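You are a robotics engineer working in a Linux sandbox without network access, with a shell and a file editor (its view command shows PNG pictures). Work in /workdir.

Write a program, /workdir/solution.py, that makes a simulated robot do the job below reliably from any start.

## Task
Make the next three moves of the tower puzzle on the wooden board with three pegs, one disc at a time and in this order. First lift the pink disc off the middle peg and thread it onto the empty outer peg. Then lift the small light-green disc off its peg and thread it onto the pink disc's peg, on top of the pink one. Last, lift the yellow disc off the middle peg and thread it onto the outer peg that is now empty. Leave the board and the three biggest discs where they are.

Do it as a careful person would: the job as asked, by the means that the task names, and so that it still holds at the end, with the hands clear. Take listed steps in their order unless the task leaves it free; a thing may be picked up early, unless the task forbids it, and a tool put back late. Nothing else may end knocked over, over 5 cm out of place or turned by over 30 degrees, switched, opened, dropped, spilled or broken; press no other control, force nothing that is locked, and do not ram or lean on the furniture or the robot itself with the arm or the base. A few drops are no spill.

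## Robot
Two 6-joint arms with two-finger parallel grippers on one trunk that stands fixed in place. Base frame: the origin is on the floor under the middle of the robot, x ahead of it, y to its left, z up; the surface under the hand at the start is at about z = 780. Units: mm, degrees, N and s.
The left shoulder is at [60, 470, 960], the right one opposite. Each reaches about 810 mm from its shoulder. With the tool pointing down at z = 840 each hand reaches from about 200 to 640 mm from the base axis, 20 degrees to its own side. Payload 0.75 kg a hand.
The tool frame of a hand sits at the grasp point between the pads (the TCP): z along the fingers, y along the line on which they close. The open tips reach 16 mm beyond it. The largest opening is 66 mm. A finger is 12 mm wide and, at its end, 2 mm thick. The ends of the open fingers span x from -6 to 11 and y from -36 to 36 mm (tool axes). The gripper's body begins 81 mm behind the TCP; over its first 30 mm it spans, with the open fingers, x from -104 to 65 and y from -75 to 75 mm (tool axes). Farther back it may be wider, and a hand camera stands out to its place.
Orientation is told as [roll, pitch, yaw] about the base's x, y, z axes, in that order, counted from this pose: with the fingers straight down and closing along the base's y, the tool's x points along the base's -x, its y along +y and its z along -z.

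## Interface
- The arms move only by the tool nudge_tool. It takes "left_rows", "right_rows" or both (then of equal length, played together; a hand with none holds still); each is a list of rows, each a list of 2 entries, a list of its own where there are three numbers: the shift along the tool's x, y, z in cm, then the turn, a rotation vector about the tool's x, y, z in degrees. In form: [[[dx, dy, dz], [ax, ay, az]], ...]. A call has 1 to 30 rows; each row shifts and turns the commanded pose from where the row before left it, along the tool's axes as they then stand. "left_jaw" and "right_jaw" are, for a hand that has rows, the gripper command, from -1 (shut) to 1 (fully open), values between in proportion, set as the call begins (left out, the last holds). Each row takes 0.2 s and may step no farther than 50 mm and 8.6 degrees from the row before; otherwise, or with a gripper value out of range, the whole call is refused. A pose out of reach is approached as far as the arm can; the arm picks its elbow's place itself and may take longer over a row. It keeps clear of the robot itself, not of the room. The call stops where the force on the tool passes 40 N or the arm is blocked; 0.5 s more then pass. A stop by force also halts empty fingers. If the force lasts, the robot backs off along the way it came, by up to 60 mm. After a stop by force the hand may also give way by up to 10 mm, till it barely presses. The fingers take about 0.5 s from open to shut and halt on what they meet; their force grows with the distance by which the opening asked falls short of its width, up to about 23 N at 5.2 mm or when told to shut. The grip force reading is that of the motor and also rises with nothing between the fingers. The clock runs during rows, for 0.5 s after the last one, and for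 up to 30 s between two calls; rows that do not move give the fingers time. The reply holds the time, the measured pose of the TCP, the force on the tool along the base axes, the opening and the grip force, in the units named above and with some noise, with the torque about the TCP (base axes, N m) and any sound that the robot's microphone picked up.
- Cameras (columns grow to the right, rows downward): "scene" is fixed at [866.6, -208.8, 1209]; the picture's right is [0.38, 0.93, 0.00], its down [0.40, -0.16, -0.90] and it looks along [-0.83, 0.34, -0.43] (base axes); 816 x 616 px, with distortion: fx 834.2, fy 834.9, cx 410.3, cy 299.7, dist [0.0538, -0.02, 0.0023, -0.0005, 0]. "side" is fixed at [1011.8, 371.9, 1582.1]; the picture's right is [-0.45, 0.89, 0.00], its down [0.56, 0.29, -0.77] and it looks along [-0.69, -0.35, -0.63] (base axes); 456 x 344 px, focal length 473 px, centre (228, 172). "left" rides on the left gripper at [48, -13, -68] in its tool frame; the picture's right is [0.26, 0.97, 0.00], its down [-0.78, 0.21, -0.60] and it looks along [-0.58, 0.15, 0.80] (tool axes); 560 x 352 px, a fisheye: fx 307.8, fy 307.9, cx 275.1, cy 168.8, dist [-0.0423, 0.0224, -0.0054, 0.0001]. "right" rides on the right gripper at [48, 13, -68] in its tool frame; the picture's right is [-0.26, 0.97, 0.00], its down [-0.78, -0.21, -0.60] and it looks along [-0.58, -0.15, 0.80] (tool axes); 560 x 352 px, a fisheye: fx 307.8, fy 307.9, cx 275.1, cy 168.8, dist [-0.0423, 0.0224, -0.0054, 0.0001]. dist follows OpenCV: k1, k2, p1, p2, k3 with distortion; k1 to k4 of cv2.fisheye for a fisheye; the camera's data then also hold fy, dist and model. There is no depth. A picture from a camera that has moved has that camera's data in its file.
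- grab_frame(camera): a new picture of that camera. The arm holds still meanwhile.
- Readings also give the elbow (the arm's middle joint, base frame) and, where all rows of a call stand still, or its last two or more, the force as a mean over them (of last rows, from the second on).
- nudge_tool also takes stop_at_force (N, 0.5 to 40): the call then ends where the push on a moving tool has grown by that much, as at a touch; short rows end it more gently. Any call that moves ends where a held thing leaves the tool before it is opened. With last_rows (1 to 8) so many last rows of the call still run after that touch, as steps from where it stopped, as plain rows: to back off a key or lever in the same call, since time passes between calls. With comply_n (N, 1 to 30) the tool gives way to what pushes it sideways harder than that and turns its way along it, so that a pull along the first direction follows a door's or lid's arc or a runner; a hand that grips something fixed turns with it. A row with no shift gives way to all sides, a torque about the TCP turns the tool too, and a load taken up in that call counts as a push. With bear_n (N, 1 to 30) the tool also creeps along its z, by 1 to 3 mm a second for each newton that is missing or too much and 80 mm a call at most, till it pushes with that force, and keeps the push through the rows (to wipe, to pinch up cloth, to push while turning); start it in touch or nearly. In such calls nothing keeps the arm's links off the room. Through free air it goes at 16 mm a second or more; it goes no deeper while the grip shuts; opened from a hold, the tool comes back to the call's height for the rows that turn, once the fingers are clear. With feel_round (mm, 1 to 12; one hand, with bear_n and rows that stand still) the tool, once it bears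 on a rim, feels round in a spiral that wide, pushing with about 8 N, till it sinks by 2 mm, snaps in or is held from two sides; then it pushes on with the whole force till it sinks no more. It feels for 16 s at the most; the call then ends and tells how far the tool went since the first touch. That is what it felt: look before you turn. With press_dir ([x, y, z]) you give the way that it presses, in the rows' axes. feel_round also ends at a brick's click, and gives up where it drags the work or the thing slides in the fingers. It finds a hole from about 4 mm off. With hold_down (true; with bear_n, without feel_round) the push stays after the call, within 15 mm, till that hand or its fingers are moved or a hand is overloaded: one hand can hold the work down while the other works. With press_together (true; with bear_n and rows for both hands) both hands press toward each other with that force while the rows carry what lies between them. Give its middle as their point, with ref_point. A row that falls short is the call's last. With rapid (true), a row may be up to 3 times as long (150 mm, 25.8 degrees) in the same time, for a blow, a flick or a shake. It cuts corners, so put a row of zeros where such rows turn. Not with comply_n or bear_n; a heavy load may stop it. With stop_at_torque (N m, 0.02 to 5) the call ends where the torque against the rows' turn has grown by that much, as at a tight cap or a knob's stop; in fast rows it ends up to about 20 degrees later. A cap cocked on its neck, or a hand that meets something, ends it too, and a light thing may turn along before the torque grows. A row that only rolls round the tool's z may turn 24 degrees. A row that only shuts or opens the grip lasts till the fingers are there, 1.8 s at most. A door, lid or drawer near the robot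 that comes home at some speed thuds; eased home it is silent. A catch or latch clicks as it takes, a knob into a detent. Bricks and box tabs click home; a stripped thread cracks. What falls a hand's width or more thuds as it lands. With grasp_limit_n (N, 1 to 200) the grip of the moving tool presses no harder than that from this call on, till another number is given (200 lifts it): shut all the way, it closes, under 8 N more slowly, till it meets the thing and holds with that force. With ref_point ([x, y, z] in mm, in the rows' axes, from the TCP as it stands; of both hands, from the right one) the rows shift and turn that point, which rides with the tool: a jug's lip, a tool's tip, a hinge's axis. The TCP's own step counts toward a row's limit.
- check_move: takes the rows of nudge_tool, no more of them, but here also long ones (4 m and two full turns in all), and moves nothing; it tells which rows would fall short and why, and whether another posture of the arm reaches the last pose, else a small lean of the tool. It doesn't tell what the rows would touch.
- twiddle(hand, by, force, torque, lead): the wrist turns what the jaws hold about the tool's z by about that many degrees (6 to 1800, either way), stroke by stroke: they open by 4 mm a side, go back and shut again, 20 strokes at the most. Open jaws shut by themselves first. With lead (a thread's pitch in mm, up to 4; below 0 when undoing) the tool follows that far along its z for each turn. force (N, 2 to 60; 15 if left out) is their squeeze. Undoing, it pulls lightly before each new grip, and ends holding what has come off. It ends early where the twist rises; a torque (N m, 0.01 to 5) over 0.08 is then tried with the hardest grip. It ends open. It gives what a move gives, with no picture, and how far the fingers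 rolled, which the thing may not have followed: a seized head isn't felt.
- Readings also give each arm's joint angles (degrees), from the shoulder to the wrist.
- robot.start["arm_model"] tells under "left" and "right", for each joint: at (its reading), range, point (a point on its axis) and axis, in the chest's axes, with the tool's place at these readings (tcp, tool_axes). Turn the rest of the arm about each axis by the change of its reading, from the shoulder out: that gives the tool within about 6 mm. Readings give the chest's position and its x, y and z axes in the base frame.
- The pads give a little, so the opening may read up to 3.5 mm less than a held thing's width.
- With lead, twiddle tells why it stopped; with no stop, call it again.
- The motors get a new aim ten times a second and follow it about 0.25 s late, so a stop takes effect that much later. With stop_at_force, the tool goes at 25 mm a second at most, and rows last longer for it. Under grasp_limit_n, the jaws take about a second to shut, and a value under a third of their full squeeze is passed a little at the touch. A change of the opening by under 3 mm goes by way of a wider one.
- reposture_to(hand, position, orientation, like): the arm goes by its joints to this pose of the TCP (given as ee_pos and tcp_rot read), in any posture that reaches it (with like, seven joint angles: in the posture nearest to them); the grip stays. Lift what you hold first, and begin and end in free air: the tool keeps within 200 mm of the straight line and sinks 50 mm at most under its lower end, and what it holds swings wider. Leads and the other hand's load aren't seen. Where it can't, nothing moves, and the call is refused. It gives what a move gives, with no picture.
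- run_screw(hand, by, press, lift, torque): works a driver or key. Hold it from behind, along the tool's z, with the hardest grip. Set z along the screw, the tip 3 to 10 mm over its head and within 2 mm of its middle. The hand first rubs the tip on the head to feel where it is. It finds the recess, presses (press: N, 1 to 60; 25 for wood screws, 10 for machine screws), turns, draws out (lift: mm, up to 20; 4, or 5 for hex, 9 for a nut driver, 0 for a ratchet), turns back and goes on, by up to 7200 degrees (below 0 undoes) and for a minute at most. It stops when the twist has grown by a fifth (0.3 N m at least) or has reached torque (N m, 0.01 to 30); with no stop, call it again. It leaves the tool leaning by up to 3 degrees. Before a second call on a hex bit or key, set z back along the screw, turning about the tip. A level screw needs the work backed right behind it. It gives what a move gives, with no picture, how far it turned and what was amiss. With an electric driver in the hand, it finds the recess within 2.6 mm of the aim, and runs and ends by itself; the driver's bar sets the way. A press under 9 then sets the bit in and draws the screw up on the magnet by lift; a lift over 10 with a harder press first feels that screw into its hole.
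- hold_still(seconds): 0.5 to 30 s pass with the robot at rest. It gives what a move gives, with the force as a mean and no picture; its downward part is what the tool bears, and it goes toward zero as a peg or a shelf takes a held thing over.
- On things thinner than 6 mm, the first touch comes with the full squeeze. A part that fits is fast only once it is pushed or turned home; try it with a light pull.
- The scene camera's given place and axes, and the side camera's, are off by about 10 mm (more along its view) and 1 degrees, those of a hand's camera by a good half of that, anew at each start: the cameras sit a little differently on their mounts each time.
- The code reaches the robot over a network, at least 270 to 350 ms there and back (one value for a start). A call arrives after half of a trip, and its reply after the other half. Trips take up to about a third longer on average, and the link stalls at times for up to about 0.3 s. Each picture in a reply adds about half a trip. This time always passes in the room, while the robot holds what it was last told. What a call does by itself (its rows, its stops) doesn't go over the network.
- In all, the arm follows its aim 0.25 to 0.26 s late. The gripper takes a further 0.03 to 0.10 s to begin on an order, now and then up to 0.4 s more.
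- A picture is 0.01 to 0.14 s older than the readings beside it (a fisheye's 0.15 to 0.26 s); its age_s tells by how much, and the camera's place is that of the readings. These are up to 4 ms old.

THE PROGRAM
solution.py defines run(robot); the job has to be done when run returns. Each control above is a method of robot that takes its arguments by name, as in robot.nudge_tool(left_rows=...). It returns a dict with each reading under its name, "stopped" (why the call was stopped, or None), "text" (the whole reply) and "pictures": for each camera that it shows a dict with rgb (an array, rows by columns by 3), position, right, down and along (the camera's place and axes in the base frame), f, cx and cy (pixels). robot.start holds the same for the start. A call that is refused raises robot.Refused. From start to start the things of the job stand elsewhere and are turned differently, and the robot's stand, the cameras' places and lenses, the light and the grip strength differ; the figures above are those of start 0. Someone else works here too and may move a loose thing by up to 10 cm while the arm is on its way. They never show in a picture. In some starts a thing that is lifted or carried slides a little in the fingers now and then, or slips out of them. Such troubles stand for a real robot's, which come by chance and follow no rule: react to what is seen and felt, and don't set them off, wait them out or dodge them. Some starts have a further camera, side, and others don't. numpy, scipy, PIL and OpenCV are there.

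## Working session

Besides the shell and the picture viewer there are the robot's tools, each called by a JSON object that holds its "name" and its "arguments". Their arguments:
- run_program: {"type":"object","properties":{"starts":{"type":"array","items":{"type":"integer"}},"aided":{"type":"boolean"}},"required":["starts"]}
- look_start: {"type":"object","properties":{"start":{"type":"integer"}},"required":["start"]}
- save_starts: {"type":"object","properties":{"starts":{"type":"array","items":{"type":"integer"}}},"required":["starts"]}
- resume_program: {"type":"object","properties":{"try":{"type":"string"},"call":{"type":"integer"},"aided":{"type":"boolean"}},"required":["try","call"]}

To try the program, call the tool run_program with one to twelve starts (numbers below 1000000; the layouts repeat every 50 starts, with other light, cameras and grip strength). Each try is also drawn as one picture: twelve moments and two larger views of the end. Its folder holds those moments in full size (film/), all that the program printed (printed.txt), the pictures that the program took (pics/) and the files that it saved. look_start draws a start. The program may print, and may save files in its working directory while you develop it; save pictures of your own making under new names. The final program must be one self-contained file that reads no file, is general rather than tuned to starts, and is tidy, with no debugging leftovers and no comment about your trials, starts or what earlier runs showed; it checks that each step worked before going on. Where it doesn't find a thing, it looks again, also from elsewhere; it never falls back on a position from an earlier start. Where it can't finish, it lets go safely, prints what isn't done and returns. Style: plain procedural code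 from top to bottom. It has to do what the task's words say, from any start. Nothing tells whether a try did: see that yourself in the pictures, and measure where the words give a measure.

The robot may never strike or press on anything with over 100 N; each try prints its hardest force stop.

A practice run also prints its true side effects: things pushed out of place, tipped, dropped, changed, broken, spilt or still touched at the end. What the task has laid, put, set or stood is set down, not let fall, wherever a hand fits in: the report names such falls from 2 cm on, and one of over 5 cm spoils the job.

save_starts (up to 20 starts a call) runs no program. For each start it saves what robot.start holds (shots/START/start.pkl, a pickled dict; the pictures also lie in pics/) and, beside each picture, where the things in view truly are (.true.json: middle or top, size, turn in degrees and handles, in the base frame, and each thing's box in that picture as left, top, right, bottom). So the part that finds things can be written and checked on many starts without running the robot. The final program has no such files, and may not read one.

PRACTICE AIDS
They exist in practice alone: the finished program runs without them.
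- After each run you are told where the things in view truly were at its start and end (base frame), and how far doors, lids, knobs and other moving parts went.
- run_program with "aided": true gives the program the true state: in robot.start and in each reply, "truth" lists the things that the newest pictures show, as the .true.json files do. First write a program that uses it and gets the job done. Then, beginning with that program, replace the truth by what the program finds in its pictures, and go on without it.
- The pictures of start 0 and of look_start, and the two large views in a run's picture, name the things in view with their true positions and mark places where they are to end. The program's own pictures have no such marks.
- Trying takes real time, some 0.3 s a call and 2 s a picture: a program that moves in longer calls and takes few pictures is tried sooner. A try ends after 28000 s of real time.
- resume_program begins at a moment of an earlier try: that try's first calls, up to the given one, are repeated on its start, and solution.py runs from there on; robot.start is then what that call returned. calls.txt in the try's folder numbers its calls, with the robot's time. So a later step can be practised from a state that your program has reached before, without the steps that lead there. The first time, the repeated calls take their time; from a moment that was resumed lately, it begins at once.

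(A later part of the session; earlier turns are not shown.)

```bash
cd /workdir && cat parts/c_vision.py
```

```text
# ---------------------------------------------------------------- the puzzle's outlines

def rounded_cylinder(radius, rounding, low, high, round_below=True):
    """Points on an upright cylinder whose rims are rounded."""
    arc = np.radians(np.linspace(0, 90, 8))
    rho, rise = radius - rounding * (1 - np.cos(arc)), rounding * (1 - np.sin(arc))
    rho, z = (np.r_[rho, rho], np.r_[high - rise, low + rise]) if round_below else (np.r_[rho, radius], np.r_[high - rise, low])
    around = np.linspace(0, 2 * np.pi, 56 if radius > 10 else 24, endpoint=False)[:, None]
    return np.stack([rho * np.cos(around), rho * np.sin(around), z + 0 * around], -1).reshape(-1, 3)


def disc_points(name):
    return rounded_cylinder(DISC_RADIUS[name], DISC_ROUND, -DISC_THICK / 2, DISC_THICK / 2)


def peg_foot(peg):
    return np.array([0.0, PEG_GAP * peg, 0.0])


def resting_pose(peg, level):
    return pose(np.eye(3), peg_foot(peg) + UP * DISC_THICK * (level + 0.5))


def peg_near(point, within):
    """The peg whose axis passes that near to a point of the puzzle's frame, or None."""
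    peg = int(np.clip(round(point[1] / PEG_GAP), -1, 1))
    return peg if np.linalg.norm((point - peg_foot(peg))[:2]) < within else None


def puzzle_parts(discs, eye):
    """The puzzle as convex parts, in the order in which they hide each other as seen from eye.

    discs maps a disc's name to its pose in the puzzle's frame. A peg is cut where discs ring it.
    """
    corner = rounded_cylinder(BOARD_CORNER, 1.0, -BOARD_THICK, 0.0)
    corner[:, :2] += np.sign(corner[:, :2] + 1e-9) * (np.array(BOARD_HALF) - BOARD_CORNER)
    parts = [{"name": "board", "points": corner, "order": (-1e9, 0)}]
    for name, frame in discs.items():
        centre = frame[:3, 3]
        peg = peg_near(centre, 6)
        column = centre if peg is None else peg_foot(peg)
        parts.append({"name": name, "points": apply(frame, disc_points(name)),
                      "order": (-np.linalg.norm((column - eye)[:2]), -abs(centre[2] - eye[2]))})
    for peg in (-1, 0, 1):
        foot = peg_foot(peg)
        rings = sorted(f[2, 3] for f in discs.values() if peg_near(f[:3, 3], 6) == peg)
        lows = [0.0] + [z + DISC_THICK / 2 for z in rings]
        highs = [min(z - DISC_THICK / 2, PEG_HEIGHT) for z in rings] + [PEG_HEIGHT]
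        for low, high in zip(lows, highs):
            if high - low > 5:
                free_top = high >= PEG_HEIGHT
                points = foot + rounded_cylinder(PEG_RADIUS, PEG_ROUND if free_top else 0.01, low, high, False)
                parts.append({"name": "peg", "points": points, "span": (low + 2, high + (1 if free_top else -2)),
                              "order": (-np.linalg.norm((foot - eye)[:2]), -abs(np.clip(eye[2], low, high) - eye[2]))})
    return sorted(parts, key=lambda part: part["order"])


def finger_corners(opening, side, shape=FINGER):
    return (shape + [0, opening / 2, 0]) * [1, side, 1]


def outline(points, spacing):
    """Points round the outline of a convex part (camera frame), spacing radians apart as seen."""
    rays = unit(points)
    ahead = unit(rays.mean(0))
    for _ in range(50):
        if (rays @ ahead).min() > 0.05:
            break
        ahead = unit(ahead + 0.1 * rays[np.argmin(rays @ ahead)])
    across = unit(np.cross([0.3, 0.9, 0.1], ahead))
    flat = rays @ np.array([across, np.cross(ahead, across)]).T / np.maximum(rays @ ahead, 0.02)[:, None]
    hull = cv2.convexHull((1000 * flat).astype(np.float32), returnPoints=False)[:, 0]
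    hull = np.r_[hull, hull[0]]
    way = np.r_[0, np.cumsum(np.linalg.norm(np.diff(rays[hull], axis=0), axis=1))]
    marks = np.linspace(0, way[-1], max(12, int(way[-1] / spacing)), endpoint=False)
    return np.stack([np.interp(marks, way, points[hull, axis]) for axis in range(3)], -1)


def pixel_normals(pixels):
    """Outward normals of a closed outline."""
    along = np.roll(pixels, -1, 0) - np.roll(pixels, 1, 0)
    area = np.sum(pixels[:, 0] * along[:, 1] - pixels[:, 1] * along[:, 0])
    return unit(along[:, ::-1] * [1, -1]) * np.sign(area)


def colour_index(name):
    return list(COLOURS).index(name)


def fill(canvas, pixels, value):
    cv2.fillPoly(canvas, [np.round(pixels * 8).astype(np.int32)], value, shift=3)


def lookup(image, pixels):
    """Nearest-pixel values; pixels beyond the border take the border's value."""
    return image[np.clip(np.round(pixels[..., 1]).astype(int), 0, image.shape[0] - 1),
                 np.clip(np.round(pixels[..., 0]).astype(int), 0, image.shape[1] - 1)]


def in_picture(picture, pixels, margin):
    height, width = picture["rgb"].shape[:2]
    return ((pixels[..., 0] > margin) & (pixels[..., 0] < width - 1 - margin)
            & (pixels[..., 1] > margin) & (pixels[..., 1] < height - 1 - margin))


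def draw_parts(picture, view, discs, spacing):
    """The parts with their outlines, and a map of the part that each pixel should show (-1 for none).

    view is the puzzle's pose in the camera's frame.
    """
    parts = puzzle_parts(discs, inverse(view)[:3, 3])
    labels = np.full(picture["rgb"].shape[:2], -1, np.int16)
    for index, part in enumerate(parts):
        part["rim"] = outline(apply(view, part["points"]), spacing / picture["f"])
        part["pixels"] = project(picture, part["rim"])
        fill(labels, part["pixels"], index)
    return parts, labels


def visible_outlines(picture, view, discs, spacing=4.0):
    """Samples of the outlines that the camera should see, each with its colour and its worth."""
    parts, labels = draw_parts(picture, view, discs, spacing)
    names = np.array([part["name"] for part in parts] + ["none"])
    found = []
    for index, part in enumerate(parts):
        name, rim, pixels = part["name"], part["rim"], part["pixels"]
        normals, z = pixel_normals(pixels), apply(inverse(view), rim)[:, 2]
        behind = lookup(labels, pixels + 3 * normals)
        keep = (in_picture(picture, pixels, 4) & (lookup(labels, pixels - 2.5 * normals) == index)
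                & (behind < index) & (names[behind] != name) & (rim[:, 2] > 10))
        worth = np.full(len(rim), 0.5 if name == "board" else 1.0)
        if name == "peg":
            keep &= (z > part["span"][0]) & (z < part["span"][1])
            worth[z > PEG_HEIGHT - 2.5] = TIP_WORTH
        elif name in discs:
            # An underside close over another disc mirrors it and shows no true edge.
            centre = discs[name][:3, 3]
            if any(0 < np.linalg.norm(centre - frame[:3, 3]) < 32 and frame[2, 3] < centre[2] for frame in discs.values()):
                keep &= z > centre[2] - 0.4 * DISC_THICK
        if "fingers" in picture:
            between = np.abs(apply(picture["mount"], rim)[:, 1]) < picture["opening"] / 2 - 1
            keep &= between | ~lookup(picture["fingers"], pixels)
        found.append((rim[keep], pixels[keep], normals[keep], np.full(keep.sum(), colour_index(name)), worth[keep]))
    return dict(zip(("points", "pixels", "normals", "colours", "worth"), map(np.concatenate, zip(*found))))


def colour_shares(picture, view, discs):
    """For each disc that should be in sight: the share of its area in the picture that has its colour."""
    parts, labels = draw_parts(picture, view, discs, 8.0)
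    labels[picture.get("fingers", False)] = -1
    shown = {part["name"]: picture["maps"][colour_index(part["name"])][labels == index]
             for index, part in enumerate(parts) if part["name"] in discs}
    return {name: values.mean() for name, values in shown.items() if len(values) > 150}


# ---------------------------------------------------------------- fitting the model to a picture

def prepare(picture, mount=None, opening=0.0, margin=5):
    """Adds maps of the puzzle's colours and, for a hand's camera, the area that the fingers cover."""
    picture = dict(picture)
    picture["smooth"] = cv2.GaussianBlur(picture["rgb"].astype(np.float32), (0, 0), 0.7)
    hue, saturation, value = cv2.split(cv2.cvtColor(picture["smooth"] / 255, cv2.COLOR_RGB2HSV))
    maps = []
    for name, (middle, half, least, most) in COLOURS.items():
        off = np.abs((hue - middle + 180) % 360 - 180)
        darkest = 0.36 if name == "board" else 0.12
        maps.append(np.clip((half - off) / 6 + 0.5, 0, 1) * np.clip((saturation - least) / 0.08 + 0.5, 0, 1)
                    * np.clip((most - saturation) / 0.08 + 0.5, 0, 1) * np.clip((value - darkest) / 0.08 + 0.5, 0, 1))
    picture["maps"] = np.array(maps, np.float32)
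    if mount is not None:
        covered = np.zeros(hue.shape, np.uint8)
        for side, shape in ((-1, FINGER), (1, FINGER), (-1, FINGER_ROOT), (1, FINGER_ROOT)):
            corners = apply(inverse(mount), finger_corners(opening, side, shape))
            fill(covered, project(picture, outline(corners, 0.02)), 1)
        kernel = cv2.getStructuringElement(cv2.MORPH_ELLIPSE, (2 * margin + 1,) * 2)
        picture.update(mount=mount, opening=opening, fingers=cv2.dilate(covered, kernel) > 0)
    return picture


def profiles(image, pixels, normals, offsets):
    """Image values along each normal, averaged over a short stretch of the outline."""
    total = 0
    for aside in (-1.2, 0.0, 1.2):
        grid = (pixels + aside * normals[:, ::-1] * [1, -1])[:, None] + offsets[:, None] * normals[:, None]
        grid = grid.astype(np.float32)
        total = total + cv2.remap(image, grid[..., 0], grid[..., 1], cv2.INTER_LINEAR, borderMode=cv2.BORDER_REPLICATE)
    return total / 3


def peak_offsets(strength, score, offsets):
    """Per row: the place, refined between samples, of the peak of strength that scores best."""
    rows = np.arange(len(score))
    peaks = np.zeros(score.shape, bool)
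    peaks[:, 1:-1] = (strength[:, 1:-1] >= strength[:, :-2]) & (strength[:, 1:-1] > strength[:, 2:])
    best = np.clip(np.argmax(score * peaks, 1), 1, len(offsets) - 2)
    before, at, after = (strength[rows, best + step] for step in (-1, 0, 1))
    shift = np.clip(0.5 * (before - after) / np.minimum(before - 2 * at + after, -1e-6), -1, 1)
    return offsets[best] + shift * (offsets[1] - offsets[0]), (score * peaks)[rows, best]


def find_edges(picture, samples, reach):
    """How far out along its normal each sample's edge lies, and how clear that edge is (0 to 1).

    A disc's very rim mirrors what is near it, so its colour is also looked for a little deeper in.
    """
    offsets = np.arange(-reach - 8, reach + 8.01, 0.5)
    pixels, normals = samples["pixels"], samples["normals"]
    colour = profiles(picture["smooth"], pixels, normals, offsets)
    belongs = np.zeros(colour.shape[:2], np.float32)
    for index in np.unique(samples["colours"]):
        own = samples["colours"] == index
        belongs[own] = profiles(picture["maps"][index], pixels[own], normals[own], offsets)
    change = colour[:, 17:-15] - colour[:, 15:-17]
    grey = change.mean(-1, keepdims=True)
    strength = np.sqrt(np.sum((change - grey) ** 2, -1) * 4 + grey[..., 0] ** 2)
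    sums = np.cumsum(belongs, 1)
    deep, inside = (sums[:, 6:-26] - sums[:, :-32]) / 6, (sums[:, 14:-18] - sums[:, 8:-24]) / 6
    outside = (sums[:, 24:-8] - sums[:, 18:-14]) / 6
    offsets = offsets[16:-16]
    score = (np.clip(np.maximum(inside, 0.6 * deep + 0.4 * inside) - outside, 0, 1)
             * strength / (strength + 8) * (1 - 0.3 * (offsets / reach) ** 2))
    return peak_offsets(strength, score, offsets)


def pixel_slopes(picture, samples):
    """Pixels that each sample moves along its normal per mm of shift in the camera's frame."""
    points = samples["points"]
    moved = project(picture, points[:, None] + 0.05 * np.eye(3)) - project(picture, points)[:, None]
    return np.einsum("nij,nj->ni", moved, samples["normals"]) / 0.05


def robust_step(slopes, misses, weights, prior_weight, prior_miss, scale):
    """Least-squares step with a prior, in which samples that miss by much more than scale don't count."""
    step = np.zeros(slopes.shape[1])
    for width in (3 * scale, 2 * scale, scale, scale):
        weighted = slopes.T * (weights / (1 + ((misses - slopes @ step) / width) ** 2) ** 2)
        step = np.linalg.solve(weighted @ slopes + prior_weight, weighted @ misses + prior_weight @ prior_miss)
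    return step


def shifted_disc(frame, change):
    """A disc's pose after a shift (mm) and a tilt about x and y (radians)."""
    return pose(turn(np.r_[change[3:5], 0]) @ frame[:3, :3], frame[:3, 3] + change[:3])


def fit_puzzle(picture, view, discs, spread, loose, reaches=(10, 6, 4, 3, 3)):
    """Refines the puzzle's pose in the camera's frame and the poses of the discs.

    spread gives how far off view may be (mm, degrees). loose gives for a disc that is on no stack
    how far off it may be (mm sideways, mm in height, degrees of tilt).
    """
    first_view, first_discs, discs = view, discs, dict(discs)
    sigma = [spread[0]] * 3 + [np.radians(spread[1])] * 3
    for name in discs:
        sideways, height, tilt = loose.get(name, (1.0, 0.05, 0.05))
        sigma += [sideways, sideways, height, np.radians(tilt), np.radians(tilt)]
    prior_weight = np.diag(1 / np.square(sigma))
    for reach in reaches:
        samples = visible_outlines(picture, view, discs)
        if len(samples["points"]) < 12:
            return None
        misses, clear = find_edges(picture, samples, reach)
        along = pixel_slopes(picture, samples)
        slopes = np.zeros((len(misses), len(sigma)))
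        slopes[:, :6] = np.c_[along, np.cross(samples["points"], along)]
        prior_miss = [six_of(first_view @ inverse(view))]
        for index, name in enumerate(discs):
            own = samples["colours"] == colour_index(name)
            push = along[own] @ view[:3, :3]
            lever = apply(inverse(view), samples["points"][own]) - discs[name][:3, 3]
            slopes[own, 6 + 5 * index:11 + 5 * index] = np.c_[push, np.cross(lever, push)[:, :2]]
            prior_miss.append(np.r_[first_discs[name][:3, 3] - discs[name][:3, 3],
                                    np.cross(discs[name][:3, 2], first_discs[name][:3, 2])[:2]])
        weights = np.clip(clear - 0.15, 0, 0.6) * np.minimum(samples["worth"], 1)
        step = robust_step(slopes, misses, weights, prior_weight, np.concatenate(prior_miss), max(1.0, reach / 3))
        for index, name in enumerate(discs):
            discs[name] = shifted_disc(discs[name], step[6 + 5 * index:11 + 5 * index])
        view = nudged(step) @ view
    samples["good"] = (clear > 0.2) & (np.abs(misses - slopes @ step) < 1.5)
    return {"view": view, "discs": discs, "samples": samples}


def share_seen(fit, *names):
    """The share of the named parts' outlines that was found, and the number of samples looked for."""
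    own = np.isin(fit["samples"]["colours"], [colour_index(name) for name in names])
    return fit["samples"]["good"][own].sum() / max(own.sum(), 1), own.sum()


def credit(picture, fit, stacked):
    """How well a fit bears out the board, the pegs and the stacked discs; 0 if it is not to be trusted."""
    if fit is None:
        return 0
    samples = fit["samples"]
    own = np.isin(samples["colours"], [colour_index(name) for name in ("board", "peg", *stacked)])
    good, worth = samples["good"][own], samples["worth"][own]
    tips = good[worth == TIP_WORTH]
    peg_share, peg_count = share_seen(fit, "peg")
    if peg_share < 0.65 or peg_count < 20 or good.mean() < 0.6 or (len(tips) > 3 and tips.mean() < 0.5):
        return 0
    shares = colour_shares(picture, fit["view"], fit["discs"])
    return max(worth @ np.where(good, 1, -1.5), 1) if all(shares.get(name, 1) > 0.3 for name in stacked) else 0


def agreement(picture, samples, frames, depth):
    """For each candidate motion of the samples: how well the colours inside and outside match."""
    rays = unit(samples["points"])
    outward = np.c_[samples["normals"], np.zeros(len(rays))]
    outward = unit(outward - rays * np.sum(outward * rays, 1, keepdims=True)) * depth
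    height, width = picture["rgb"].shape[:2]
    values = []
    for points in (samples["points"] - outward, samples["points"] + outward):
        pixels = project(picture, np.einsum("fij,nj->fni", frames[:, :3, :3], points) + frames[:, None, :3, 3])
        rows, columns = np.clip(pixels[..., 1] + 0.5, 0, height - 1), np.clip(pixels[..., 0] + 0.5, 0, width - 1)
        values.append(picture["maps"][samples["colours"], rows.astype(int), columns.astype(int)]
                      * in_picture(picture, pixels, 0))
    return (values[0] * (1 - 0.6 * values[1])) @ samples["worth"]


def search_view(picture, view, discs, shift, swing, rounds=8):
    """A view near the given one (shift in mm, swing in degrees) whose colours match best."""
    random = np.random.default_rng(0)
    sigma = np.r_[shift, shift, 2 * shift, np.radians([swing] * 3)]
    for _ in range(rounds):
        samples = visible_outlines(picture, view, discs, 8.0)
        if len(samples["points"]) < 10:
            break
        middle = samples["points"].mean(0)
        across = unit(np.cross([0, 1, 0], middle))
        about = pose(np.array([across, np.cross(unit(middle), across), unit(middle)]).T, middle)
        trials = np.vstack([np.zeros(6), random.normal(size=(250, 6)) * sigma])
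        frames = np.tile(np.eye(4), (len(trials), 1, 1))
        frames[:, :3, :3], frames[:, :3, 3] = Rotation.from_rotvec(trials[:, 3:]).as_matrix(), trials[:, :3]
        best = trials[np.argsort(-agreement(picture, samples, about @ frames @ inverse(about), 3.0))[:12]]
        view = about @ nudged(best.mean(0)) @ inverse(about) @ view
        sigma = 0.45 * sigma + 0.55 * best.std(0)
    return view


# ---------------------------------------------------------------- finding the puzzle and the fingers

def colour_blobs(picture, name, most=3):
    """Middle pixels and areas of the largest patches of a colour."""
    mask = (picture["maps"][colour_index(name)] > 0.5).astype(np.uint8)
    _, _, stats, middles = cv2.connectedComponentsWithStats(cv2.morphologyEx(mask, cv2.MORPH_OPEN, np.ones((2, 2))))
    areas = stats[1:, cv2.CC_STAT_AREA]
    return [(middles[1 + index], areas[index]) for index in np.argsort(-areas)[:most] if areas[index] >= 12]


def find_puzzle(picture, camera, discs):
    """Searches the whole picture for the puzzle. Gives its pose in the camera's frame, or None.

    camera is the camera's rough pose in the base frame.
    """
    blobs = {name: colour_blobs(picture, name, 4) for name in ("blue", "orange", "green")}
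    seeds = []
    for name, others in (("orange", ("blue", "green")), ("blue", ("orange", "green")), ("green", ("orange", "blue"))):
        for pixel, area in blobs[name]:
            near = sum(any(np.linalg.norm(pixel - other) < 2 * np.sqrt(area) + 8 for other, _ in blobs[kind])
                       for kind in others)
            if near and all(np.linalg.norm(pixel - seed[1]) > 3 * np.sqrt(area) for seed in seeds):
                seeds.append((name, pixel))
    guesses = []
    for name, pixel in seeds[:3]:
        ray = camera[:3, :3] @ pixel_ray(picture, pixel)
        drop = TABLE_Z + BOARD_THICK + discs[name][2, 3] - camera[2, 3]
        middle = camera[:3, 3] + ray * drop / min(ray[2], -0.08)
        about = pose(np.eye(3), apply(inverse(camera), middle))
        frames = np.array([about @ nudged(np.r_[about[:3, 3] * farther, unit(about[:3, 3]) * np.radians(roll)])
                           @ inverse(about) for farther in np.linspace(-0.24, 0.24, 9) for roll in (-5, 0, 5)])
        for yaw in np.radians(np.arange(0, 360, 12)):
            view = inverse(camera) @ pose(turn(UP * yaw), middle - UP * discs[name][2, 3])
            samples = visible_outlines(picture, view, discs, 6.0)
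            if len(samples["points"]) >= 10:
                scores = agreement(picture, samples, frames, 4.0)
                guesses.append((scores.max() / np.sqrt(len(samples["points"])), frames[np.argmax(scores)] @ view))
    fits = [fit_puzzle(picture, search_view(picture, view, discs, 5.0, 4.0, 6), discs, (20, 5), {})
            for _, view in sorted(guesses, key=lambda guess: -guess[0])[:5]]
    return best_view(picture, fits, discs)


def best_view(picture, fits, stacked):
    """The view of the fit with the most credit, or None if none has any."""
    credits = [credit(picture, fit, stacked) for fit in fits]
    return fits[np.argmax(credits)]["view"] if any(credits) else None


def search_disc(picture, view, frame, name, shift, swing):
    """A pose near the given one (shift in mm, swing in degrees) in which a disc best covers its colour."""
    gain = picture["maps"][colour_index(name)] - 0.4
    hidden = (picture["maps"][colour_index("peg")] > 0.5) | picture.get("fingers", False)
    gain[hidden] = np.maximum(gain[hidden], 0)
    random, points = np.random.default_rng(0), disc_points(name)[::3]
    sigma = np.r_[[shift] * 3, np.radians([swing] * 2)]
    for _ in range(8):
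        trials, scores = random.normal(size=(80, 5)) * sigma, []
        for trial in trials:
            pixels = project(picture, apply(view @ shifted_disc(frame, trial), points))
            covered = cv2.fillConvexPoly(np.zeros(gain.shape, np.uint8), cv2.convexHull(np.round(pixels).astype(np.int32)), 1)
            scores.append(cv2.mean(gain, covered)[0] * cv2.countNonZero(covered))
        best = trials[np.argsort(scores)[-8:]]
        frame, sigma = shifted_disc(frame, best.mean(0)), 0.45 * sigma + 0.55 * best.std(0)
    return frame


def fit_disc(picture, view, discs, name, frame, doubt):
    """Refines one disc's pose. Gives the share of its outline that was found, and the pose."""
    fit = fit_puzzle(picture, view, {**discs, name: frame}, (0.01, 0.001), {name: doubt})
    if fit is None or share_seen(fit, name)[1] < 12:
        return 0.0, frame
    return share_seen(fit, name)[0], fit["discs"][name]


def follow_disc(picture, view, discs, name, frame):
    """Like fit_disc, for a disc that may have shifted or turned a good deal."""
    best = fit_disc(picture, view, discs, name, frame, (3, 3, 6))
    for shift, swing in ((4, 8), (7, 30)):
        if best[0] < 0.85:
            other = fit_disc(picture, view, discs, name, search_disc(picture, view, frame, name, shift, swing), (3, 3, 6))
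            best = other if other[0] > best[0] + 0.08 else best
    return best


def spot_stray(picture, view, discs, name):
    """The pose of a disc that lies loose on the board or the table, or None."""
    eye = inverse(view)
    for pixel, _ in colour_blobs(picture, name):
        ray = eye[:3, :3] @ pixel_ray(picture, pixel)
        if ray[2] > -0.15:
            continue
        for floor in (0.0, -BOARD_THICK):
            centre = eye[:3, 3] + ray * (floor + DISC_THICK / 2 - eye[2, 3]) / ray[2]
            if np.all(np.abs(centre[:2]) < BOARD_HALF):
                break
        share, frame = fit_disc(picture, view, discs, name, pose(np.eye(3), centre), (6, 1, 2))
        if share < 0.85:
            share, frame = follow_disc(picture, view, discs, name, frame)
        if share > 0.7 and -BOARD_THICK - 5 < frame[2, 3] < 60 and peg_near(frame[:3, 3], 10) is None:
            return frame
    return None


def finger_edges(picture, mount, opening):
    """Samples of the fingers' straight edges as the hand's camera sees them."""
    points, ahead = [], []
    for side in (-1, 1):
        corners = apply(inverse(mount), finger_corners(opening, side))
        for start, end, first, last, count in FINGER_EDGES:
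            way = np.linspace(first, last, count)[:, None]
            points.append(corners[start] + way * (corners[end] - corners[start]))
            ahead.append(points[-1] + 0.01 * (corners[end] - corners[start]))
    points = np.vstack(points)
    pixels = project(picture, points)
    return {"points": points, "pixels": pixels,
            "normals": unit(project(picture, np.vstack(ahead)) - pixels)[:, ::-1] * [1, -1]}


def measure_mount(shots, stated):
    """The camera's true pose in the tool frame, from the fingers in shots of (picture, opening).

    Also gives the share of the fingers' edges that was found in at least one of them.
    """
    logs = [cv2.GaussianBlur(np.log(p["rgb"].mean(2).astype(np.float32) + 8), (0, 0), 1.0) for p, _ in shots]
    soft = [cv2.GaussianBlur(image, (0, 0), 1.5) for image in logs]
    slopes = [np.dstack([cv2.Sobel(s, cv2.CV_32F, 1, 0), cv2.Sobel(s, cv2.CV_32F, 0, 1)]) / 8 for s in soft]
    mount = stated
    for extent, pitch in ((15.0, 1.5), (2.0, 0.5)):
        steps = np.arange(-extent, extent + 0.01, pitch)
        shifts = np.stack(np.meshgrid(steps, steps, steps), -1).reshape(-1, 3)
        score = 0
        for (picture, opening), slope in zip(shots, slopes):
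            edges = finger_edges(picture, mount, opening)
            pixels = project(picture, edges["points"] + shifts[:, None])
            rise = lookup(slope, pixels)
            across = np.abs(np.sum(rise * edges["normals"], -1))
            along = np.abs(np.sum(rise * edges["normals"][:, ::-1] * [1, -1], -1))
            strength = np.clip(across - 2 * along, 0, None)
            score = score + strength / (strength + 0.015) * in_picture(picture, pixels, 2)
        per_finger = score.reshape(len(shifts), 2, -1).sum(2)
        mount = mount @ pose(np.eye(3), -shifts[np.argmax(per_finger.prod(1))])
    prior_weight = np.diag(1 / np.square([6.0] * 3 + [np.radians(0.5)] * 3))
    for reach in (5, 4, 3, 2, 2):
        offsets = np.arange(-reach - 1, reach + 1.01, 0.5)
        rows = []
        for (picture, opening), image in zip(shots, logs):
            edges = finger_edges(picture, mount, opening)
            values = profiles(image, edges["pixels"], edges["normals"], offsets)
            strength = np.abs(values[:, 2:] - values[:, :-2])
            score = strength / (strength + 0.03) * (1 - 0.5 * (offsets[1:-1] / reach) ** 2)
            misses, clear = peak_offsets(strength, score, offsets[1:-1])
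            along = pixel_slopes(picture, edges)
            rows.append((np.c_[along, np.cross(edges["points"], along)], misses,
                         clear * in_picture(picture, edges["pixels"], 4)))
        jacobian, misses, clear = map(np.concatenate, zip(*rows))
        step = robust_step(jacobian, misses, clear / len(shots), prior_weight,
                           six_of(inverse(stated) @ mount), max(1.0, reach / 2.5))
        mount = mount @ inverse(nudged(step))
    return mount, np.mean(((np.abs(misses) < 1) & (clear > 0.4)).reshape(len(shots), -1).any(0))
```

```bash
cd /workdir && cat parts/d_arm.py
```

```text
# ---------------------------------------------------------------- the arms

def read_pose(reply, hand):
    """The tool's pose as the motors tell it."""
    rotation = Rotation.from_euler("xyz", reply[hand + "_tcp_rot"], degrees=True).as_matrix()
    return pose(rotation @ TOOL_DOWN, reply[hand + "_ee_pos"])


def new_arm(start, hand):
    """All that is kept about an arm: its model, its last readings and what it has been told."""
    model = start["arm_model"][hand]
    chest = pose(np.array(start["chest axes"], float).T, start["chest position"])
    u, _, v = np.linalg.svd(chest[:3, :3] @ np.array(model["tool_axes"], float).T)
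    arm = {"hand": hand, "side": 1 if hand == "left" else -1,
           "at": np.array(model["at"])[JOINTS], "range": np.array(model["range"])[JOINTS],
           "points": apply(chest, np.array(model["point"])[JOINTS]),
           "axes": unit(np.array(model["axis"])[JOINTS] @ chest[:3, :3].T),
           "tool": pose(u @ v, apply(chest, model["tcp"])),
           "play": np.stack([PLAY_MIDDLE, PLAY_HALF], 1),
           "play_doubt": np.array([np.diag([0.6, 0.3 * half]) ** 2 for half in PLAY_HALF]),
           "shift_error": np.zeros(3), "turn_error": np.eye(3)}
    take_readings(arm, start)
    picture = start["pictures"][hand]
    arm.update(command=arm["joints"], read_when_seen=np.eye(4), stated_mount=inverse(arm["read"]) @ camera_pose(picture),
               shots=[(picture, arm["opening"])])
    return arm


def forward(arm, joints):
    """The tool's pose at these joint angles, and its motion per degree of each joint."""
    frame, axes, points = np.eye(4), [], []
    for axis, point, angle in zip(arm["axes"], arm["points"], np.radians(joints - arm["at"])):
        axes.append(frame[:3, :3] @ axis)
        points.append(apply(frame, point))
        rotation = turn(axis * angle)
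        frame = frame @ pose(rotation, point - rotation @ point)
    tool = frame @ arm["tool"]
    return tool, np.radians(np.hstack([np.cross(axes, tool[:3, 3] - np.array(points)), axes]).T)


def pose_miss(goal, tool):
    return np.r_[goal[:3, 3] - tool[:3, 3], turn_of(goal[:3, :3] @ tool[:3, :3].T)]


def solve_joints(arm, goal, joints):
    """Joint angles near the given ones that come closest to goal, and the miss in mm."""
    weights = np.array([1, 1, 1, 100, 100, 100.0])
    least, most = arm["range"][:, 0] + 2.5, arm["range"][:, 1] - 2.5
    least[2] = max(least[2], 22.0)
    for _ in range(40):
        tool, slopes = forward(arm, joints)
        miss, slopes = pose_miss(goal, tool) * weights, slopes * weights[:, None]
        if np.abs(miss).max() < 0.01:
            break
        step = np.linalg.solve(slopes.T @ slopes + 0.003 * np.eye(6), slopes.T @ miss)
        pinned = (joints + step < least) & (joints <= least) | (joints + step > most) & (joints >= most)
        slopes[:, pinned] = 0
        step = np.linalg.solve(slopes.T @ slopes + 0.003 * np.eye(6), slopes.T @ miss)
        joints = np.clip(joints + step * min(1, 15 / (np.abs(step).max() + 1e-9)), least, most)
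    return joints, np.linalg.norm(miss)


def take_readings(arm, reply):
    """Notes a reply's readings; the tool's pose makes the coarsely told joint angles finer."""
    joints = np.array(reply[arm["hand"] + "_joint angles"], float)[JOINTS]
    tool, slopes = forward(arm, joints)
    weights = np.array([1 / 0.12] * 3 + [1 / np.radians(0.06)] * 3)
    slopes = slopes * weights[:, None]
    miss = pose_miss(read_pose(reply, arm["hand"]), tool) * weights
    arm["joints"] = joints + np.linalg.solve(slopes.T @ slopes + np.eye(6) / 0.04 ** 2, slopes.T @ miss)
    arm["read"] = forward(arm, arm["joints"])[0]
    arm["opening"] = float(reply[arm["hand"] + "_grip_width"])


def true_pose(arm):
    """Where the tool truly is: the reading, put right by what the last picture showed."""
    return pose(arm["turn_error"] @ arm["read"][:3, :3], arm["read"][:3, 3] + arm["shift_error"])


def as_read(arm, goal):
    return pose(arm["turn_error"].T @ goal[:3, :3], goal[:3, 3] - arm["shift_error"])


def learn_play(arm, ways, travel):
    """Corrects each joint's dead band from where it came to rest after moving forward or backward."""
    for joint, way in enumerate(ways):
        doubt = arm["play_doubt"][joint] + np.diag([0.4, 0.1]) ** 2 * PLAY_HALF[joint] * (0.02 + travel / 400)
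        if way:
            slope = np.array([1.0, -way])
            gain = doubt @ slope / (slope @ doubt @ slope + (0.03 + 0.08 * PLAY_HALF[joint]) ** 2)
            arm["play"][joint] += gain * (arm["joints"][joint] - arm["command"][joint] - slope @ arm["play"][joint])
            doubt = doubt - np.outer(gain, slope @ doubt)
        arm["play_doubt"][joint] = doubt
    arm["play"][:, 1] = np.clip(arm["play"][:, 1], 0.2 * PLAY_HALF, 2.5 * PLAY_HALF)


def rows_between(arm, commands):
    """Rows for nudge_tool that lead through these joint commands."""
    rows = []
    for first, second in zip(commands, commands[1:]):
        step = six_of(inverse(forward(arm, first)[0]) @ forward(arm, second)[0])
        count = int(max(np.linalg.norm(step[:3]) / 42, np.degrees(np.linalg.norm(step[3:])) / 7.5)) + 1
        frames = [forward(arm, first + (second - first) * part / count)[0] for part in range(count + 1)]
        for before, after in zip(frames, frames[1:]):
            step = six_of(inverse(before) @ after)
            rows.append([(step[:3] / 10).tolist(), np.degrees(step[3:]).tolist()])
    return rows


def move(robot, arm, goal, step=30.0):
    """Moves the tool in a straight line to a true pose, step mm a row. Gives why it was stopped, if so.

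    Each joint's command leads it by its dead band, taken up in a row of its own before the joint
    has to start, so that the tool keeps to the line.
    """
    begin, goal = arm["read"], as_read(arm, goal)
    way = pose_miss(goal, begin)
    count = int(max(np.linalg.norm(way[:3]) / step, np.degrees(np.linalg.norm(way[3:])) / 6)) + 1
    joints, commands = arm["joints"], [arm["command"]]
    ways, runs = np.zeros(6), np.zeros(6)
    for part in np.arange(1, count + 1) / count:
        after = solve_joints(arm, pose(turn(way[3:] * part) @ begin[:3, :3], begin[:3, 3] + way[:3] * part), joints)[0]
        middle, half = arm["play"].T
        change = np.where(np.abs(after - joints) > 0.015, after - joints, 0)
        lead = np.where(change != 0, np.sign(change) * half, np.clip(commands[-1] - joints + middle, -0.8 * half, 0.8 * half))
        if np.any(np.abs(joints - middle + lead - commands[-1]) > 0.5 * half) and (step < 25 or len(commands) == 1):
            commands.append(joints - middle + lead)
        runs = np.where(np.sign(change) == ways, runs, 0) + np.abs(change)
        ways, joints = np.sign(change), joints + change
        commands.append(joints - middle + lead)
    rows = rows_between(arm, commands) + [[[0, 0, 0], [0, 0, 0]]]
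    for first in range(0, len(rows), 30):
        reply = robot.nudge_tool(**{arm["hand"] + "_rows": rows[first:first + 30]})
        take_readings(arm, reply)
        if reply["stopped"]:
            arm["command"] = arm["joints"] - arm["play"][:, 0]
            arm["play_doubt"][:, 0, 0] += 0.6 ** 2
            return reply["stopped"]
    arm["command"] = commands[-1]
    learn_play(arm, ways * (runs > 0.1 + 0.1 * PLAY_HALF), np.linalg.norm(way[:3]))
    return None


def set_opening(robot, arm, opening, **options):
    """Opens or shuts the fingers while the arm stands still."""
    jaw = float(np.clip(2 * opening / FULL_OPENING - 1, -1, 1))
    reply = robot.nudge_tool(**{arm["hand"] + "_rows": [[[0, 0, 0], [0, 0, 0]]] * 3, arm["hand"] + "_jaw": jaw}, **options)
    take_readings(arm, reply)
    return reply


# ---------------------------------------------------------------- how to hold the hand

def leaning(lean, heading):
    """The tool's rotation with the fingers lean degrees from straight down, toward heading."""
    return turn(UP * np.radians(heading)) @ turn([0, -np.radians(lean), 0]) @ TOOL_DOWN


def holding(rotation, centre, point=GRIP_POINT):
    """The tool pose that puts a point of the tool frame at centre."""
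    return pose(rotation, centre - rotation @ point)


def hand_points(opening):
    """Points on the hand's body and on the fingers (above their tips), in the tool frame."""
    body = []
    for box in HAND_BOXES:
        grid = np.stack(np.meshgrid(*[np.linspace(a, b, int((b - a) / 9) + 2) for a, b in box]), -1).reshape(-1, 3)
        body.append(grid[np.any((grid == np.array(box)[:, 0]) | (grid == np.array(box)[:, 1]), 1)])
    fingers = []
    for side in (-1, 1):
        corners = finger_corners(opening, side)
        fingers += [corners[:4] + part * (corners[4:] - corners[:4]) for part in np.linspace(0, 1, 9)]
        fingers += [(corners[4:] + corners[[5, 7, 4, 6]]) / 2, corners[4:] - [0, 0, 10], corners[4:] - [0, 0, 25]]
    return np.vstack(body), np.vstack(fingers)


def solid_distance(aside, above, rounding=0.0):
    """Distance from an upright solid, given how far a point is beside it and above it."""
    aside, above = aside + rounding, above + rounding
    return np.hypot(np.maximum(aside, 0), np.maximum(above, 0)) + np.minimum(np.maximum(aside, above), 0) - rounding


def clearances(board, discs, centre, rotations, opening, point):
    """For each rotation: the least gap that the hand keeps with its point at centre or above it.

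    centre is in the puzzle's frame, the rotations are in the base frame.
    """
    turned = board[:3, :3].T @ rotations
    body, fingers = ((points - point) @ turned.transpose(0, 2, 1) + centre for points in hand_points(opening))
    both = np.concatenate([body, fingers], 1)
    in_base, low = apply(board, both), body if centre[2] > DISC_THICK / 3 else both
    gaps = [solid_distance(in_base[..., 0] - PLATFORM_FRONT, in_base[..., 2] - PLATFORM_TOP) - 4,
            body[..., 2] + BOARD_THICK - 4,
            solid_distance(np.max(np.abs(low[..., :2]) - BOARD_HALF, -1), low[..., 2])]
    columns = [(peg_foot(peg), PEG_RADIUS, PEG_HEIGHT, PEG_ROUND) for peg in (-1, 0, 1)]
    columns += [(frame[:3, 3], DISC_RADIUS[name], frame[2, 3] + DISC_THICK / 2, DISC_ROUND) for name, frame in discs.items()]
    for axis, radius, top, rounding in columns:
        points = body if np.linalg.norm((axis - centre)[:2]) < 10 else both
        aside = np.hypot(points[..., 0] - axis[0], points[..., 1] - axis[1]) - radius
        gaps.append(solid_distance(aside, points[..., 2] - top, rounding))
    return np.min([gap.min(1) for gap in gaps], 0)


def reach_and_bend(arm, centre, rotations, point):
    """For each rotation: how far the wrist is from the shoulder, and by how many degrees it is bent."""
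    fingers = rotations[:, :, 2] @ arm["turn_error"]
    wrists = centre - rotations @ point - arm["shift_error"] - WRIST_LENGTH * fingers - arm["points"][1]
    span = np.linalg.norm(wrists, axis=1)
    slope = np.arcsin(wrists[:, 2] / span) - np.arccos(np.clip((FOREARM ** 2 + span ** 2 - UPPER_ARM ** 2)
                                                               / (2 * FOREARM * span), -1, 1))
    forearms = np.c_[unit(wrists[:, :2]) * np.cos(slope)[:, None], np.sin(slope)]
    return span, np.degrees(np.arccos(np.clip(np.sum(forearms * fingers, 1), -1, 1)))


def joints_allow(arm, goal):
    """Whether the joints' ranges allow this true pose of the tool."""
    goal = as_read(arm, goal)
    aim = goal[:3, 3] - WRIST_LENGTH * goal[:3, 2] - arm["points"][1]
    swing = np.degrees(np.arctan2(-arm["side"] * aim[1], aim[0]))
    heading = np.degrees(np.arctan2(-goal[0, 1], goal[1, 1]))
    joints, miss = solve_joints(arm, goal, np.array([swing, 25.0, 70.0, 0.0, 85.0, swing + arm["side"] * heading]))
    return miss < 0.5 and joints[4] > 0 and abs(joints[3]) < 130


def best_hold(arm, board, discs, centre, rotations, penalties, opening, point=GRIP_POINT):
    """Which of the rotations suits best for working at centre and straight above it: (cost, rotation).

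    The cost is endless if none will do.
    """
    ends = apply(board, [centre, np.r_[centre[:2], OVER_PEGS]])
    reaches, bends = zip(*(reach_and_bend(arm, end, rotations, point) for end in ends))
    reach, bend = np.max(reaches, 0), np.min(bends, 0)
    headings = np.degrees(np.arctan2(-rotations[:, 0, 1], rotations[:, 1, 1]))
    costs = (penalties + np.clip(reach - 565, 0, None) ** 2 / 100 + np.clip(35 - bend, 0, None) ** 2 / 40
             + (headings / 30) ** 2)
    near = np.flatnonzero((reach < WRIST_REACH) & (bend > 16))
    if len(near):
        gaps = clearances(board, discs, centre, rotations[near], opening, point)
        costs = np.where(gaps > 1, costs[near] + np.clip(14 - gaps, 0, None) ** 2 / 8, np.inf)
        for index in np.argsort(costs)[:10]:
            rotation = rotations[near[index]]
            if np.isfinite(costs[index]) and all(joints_allow(arm, holding(rotation, end, point)) for end in ends):
                return costs[index], rotation
    return np.inf, None


def all_headings(arm, rotation):
    """The rotation, turned about the upright to every heading that may suit this arm."""
    return np.array([turn(UP * np.radians(-arm["side"] * heading)) @ rotation for heading in range(-115, 176, 5)])


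def grip_opening(name):
    return 2 * DISC_RADIUS[name] + 10


def plan_put(arm, board, discs, name, centre, in_hand, tilts=(0, -5, 5, -10, 10)):
    """How to hold the hand to bring a held disc down level to centre: (cost, rotation)."""
    normal = in_hand[:3, 2] * -np.sign(in_hand[:3, 2] @ [1, 0, 1])
    ahead = unit(np.cross([0, 1, 0], normal))
    level = np.array([ahead, np.cross(normal, ahead), normal])
    best = (np.inf, None)
    for tilt in tilts:
        if best[0] > tilt ** 2 / 4:
            rotations = all_headings(arm, turn([0, np.radians(tilt), 0]) @ level)
            hold = best_hold(arm, board, discs, centre, rotations, tilt ** 2 / 4, grip_opening(name), in_hand[:3, 3])
            best = hold if hold[0] < best[0] else best
    return best


def plan_pick(arm, board, discs, name, frame, goal):
    """How to hold the hand to take the disc at frame so that it can go on to goal: (cost, rotation).

    A stray disc that allows no such hold is taken in any way, at a high cost, to be laid elsewhere.
    """
    best = (np.inf, None)
    stray = peg_near(frame[:3, 3], 10) is None
    for lean in (40, 45, 35, 50, 30, 55) + (15, 0) * stray:
        rotations = all_headings(arm, leaning(lean, 0))
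        askew = np.degrees(np.arcsin(rotations[:, :, 1] @ board[:3, :3] @ frame[:3, 2]))
        cost, rotation = best_hold(arm, board, discs, frame[:3, 3], rotations,
                                   ((lean - 42) / 7) ** 2 + (askew / 3) ** 2, grip_opening(name))
        if cost < best[0]:
            onward = plan_put(arm, board, discs, name, goal, pose(rotation.T, GRIP_POINT), (0,))[0]
            cost += min(onward, 100) if stray else onward
            best = (cost, rotation) if cost < best[0] else best
        if best[0] < 1:
            break
    return best
```

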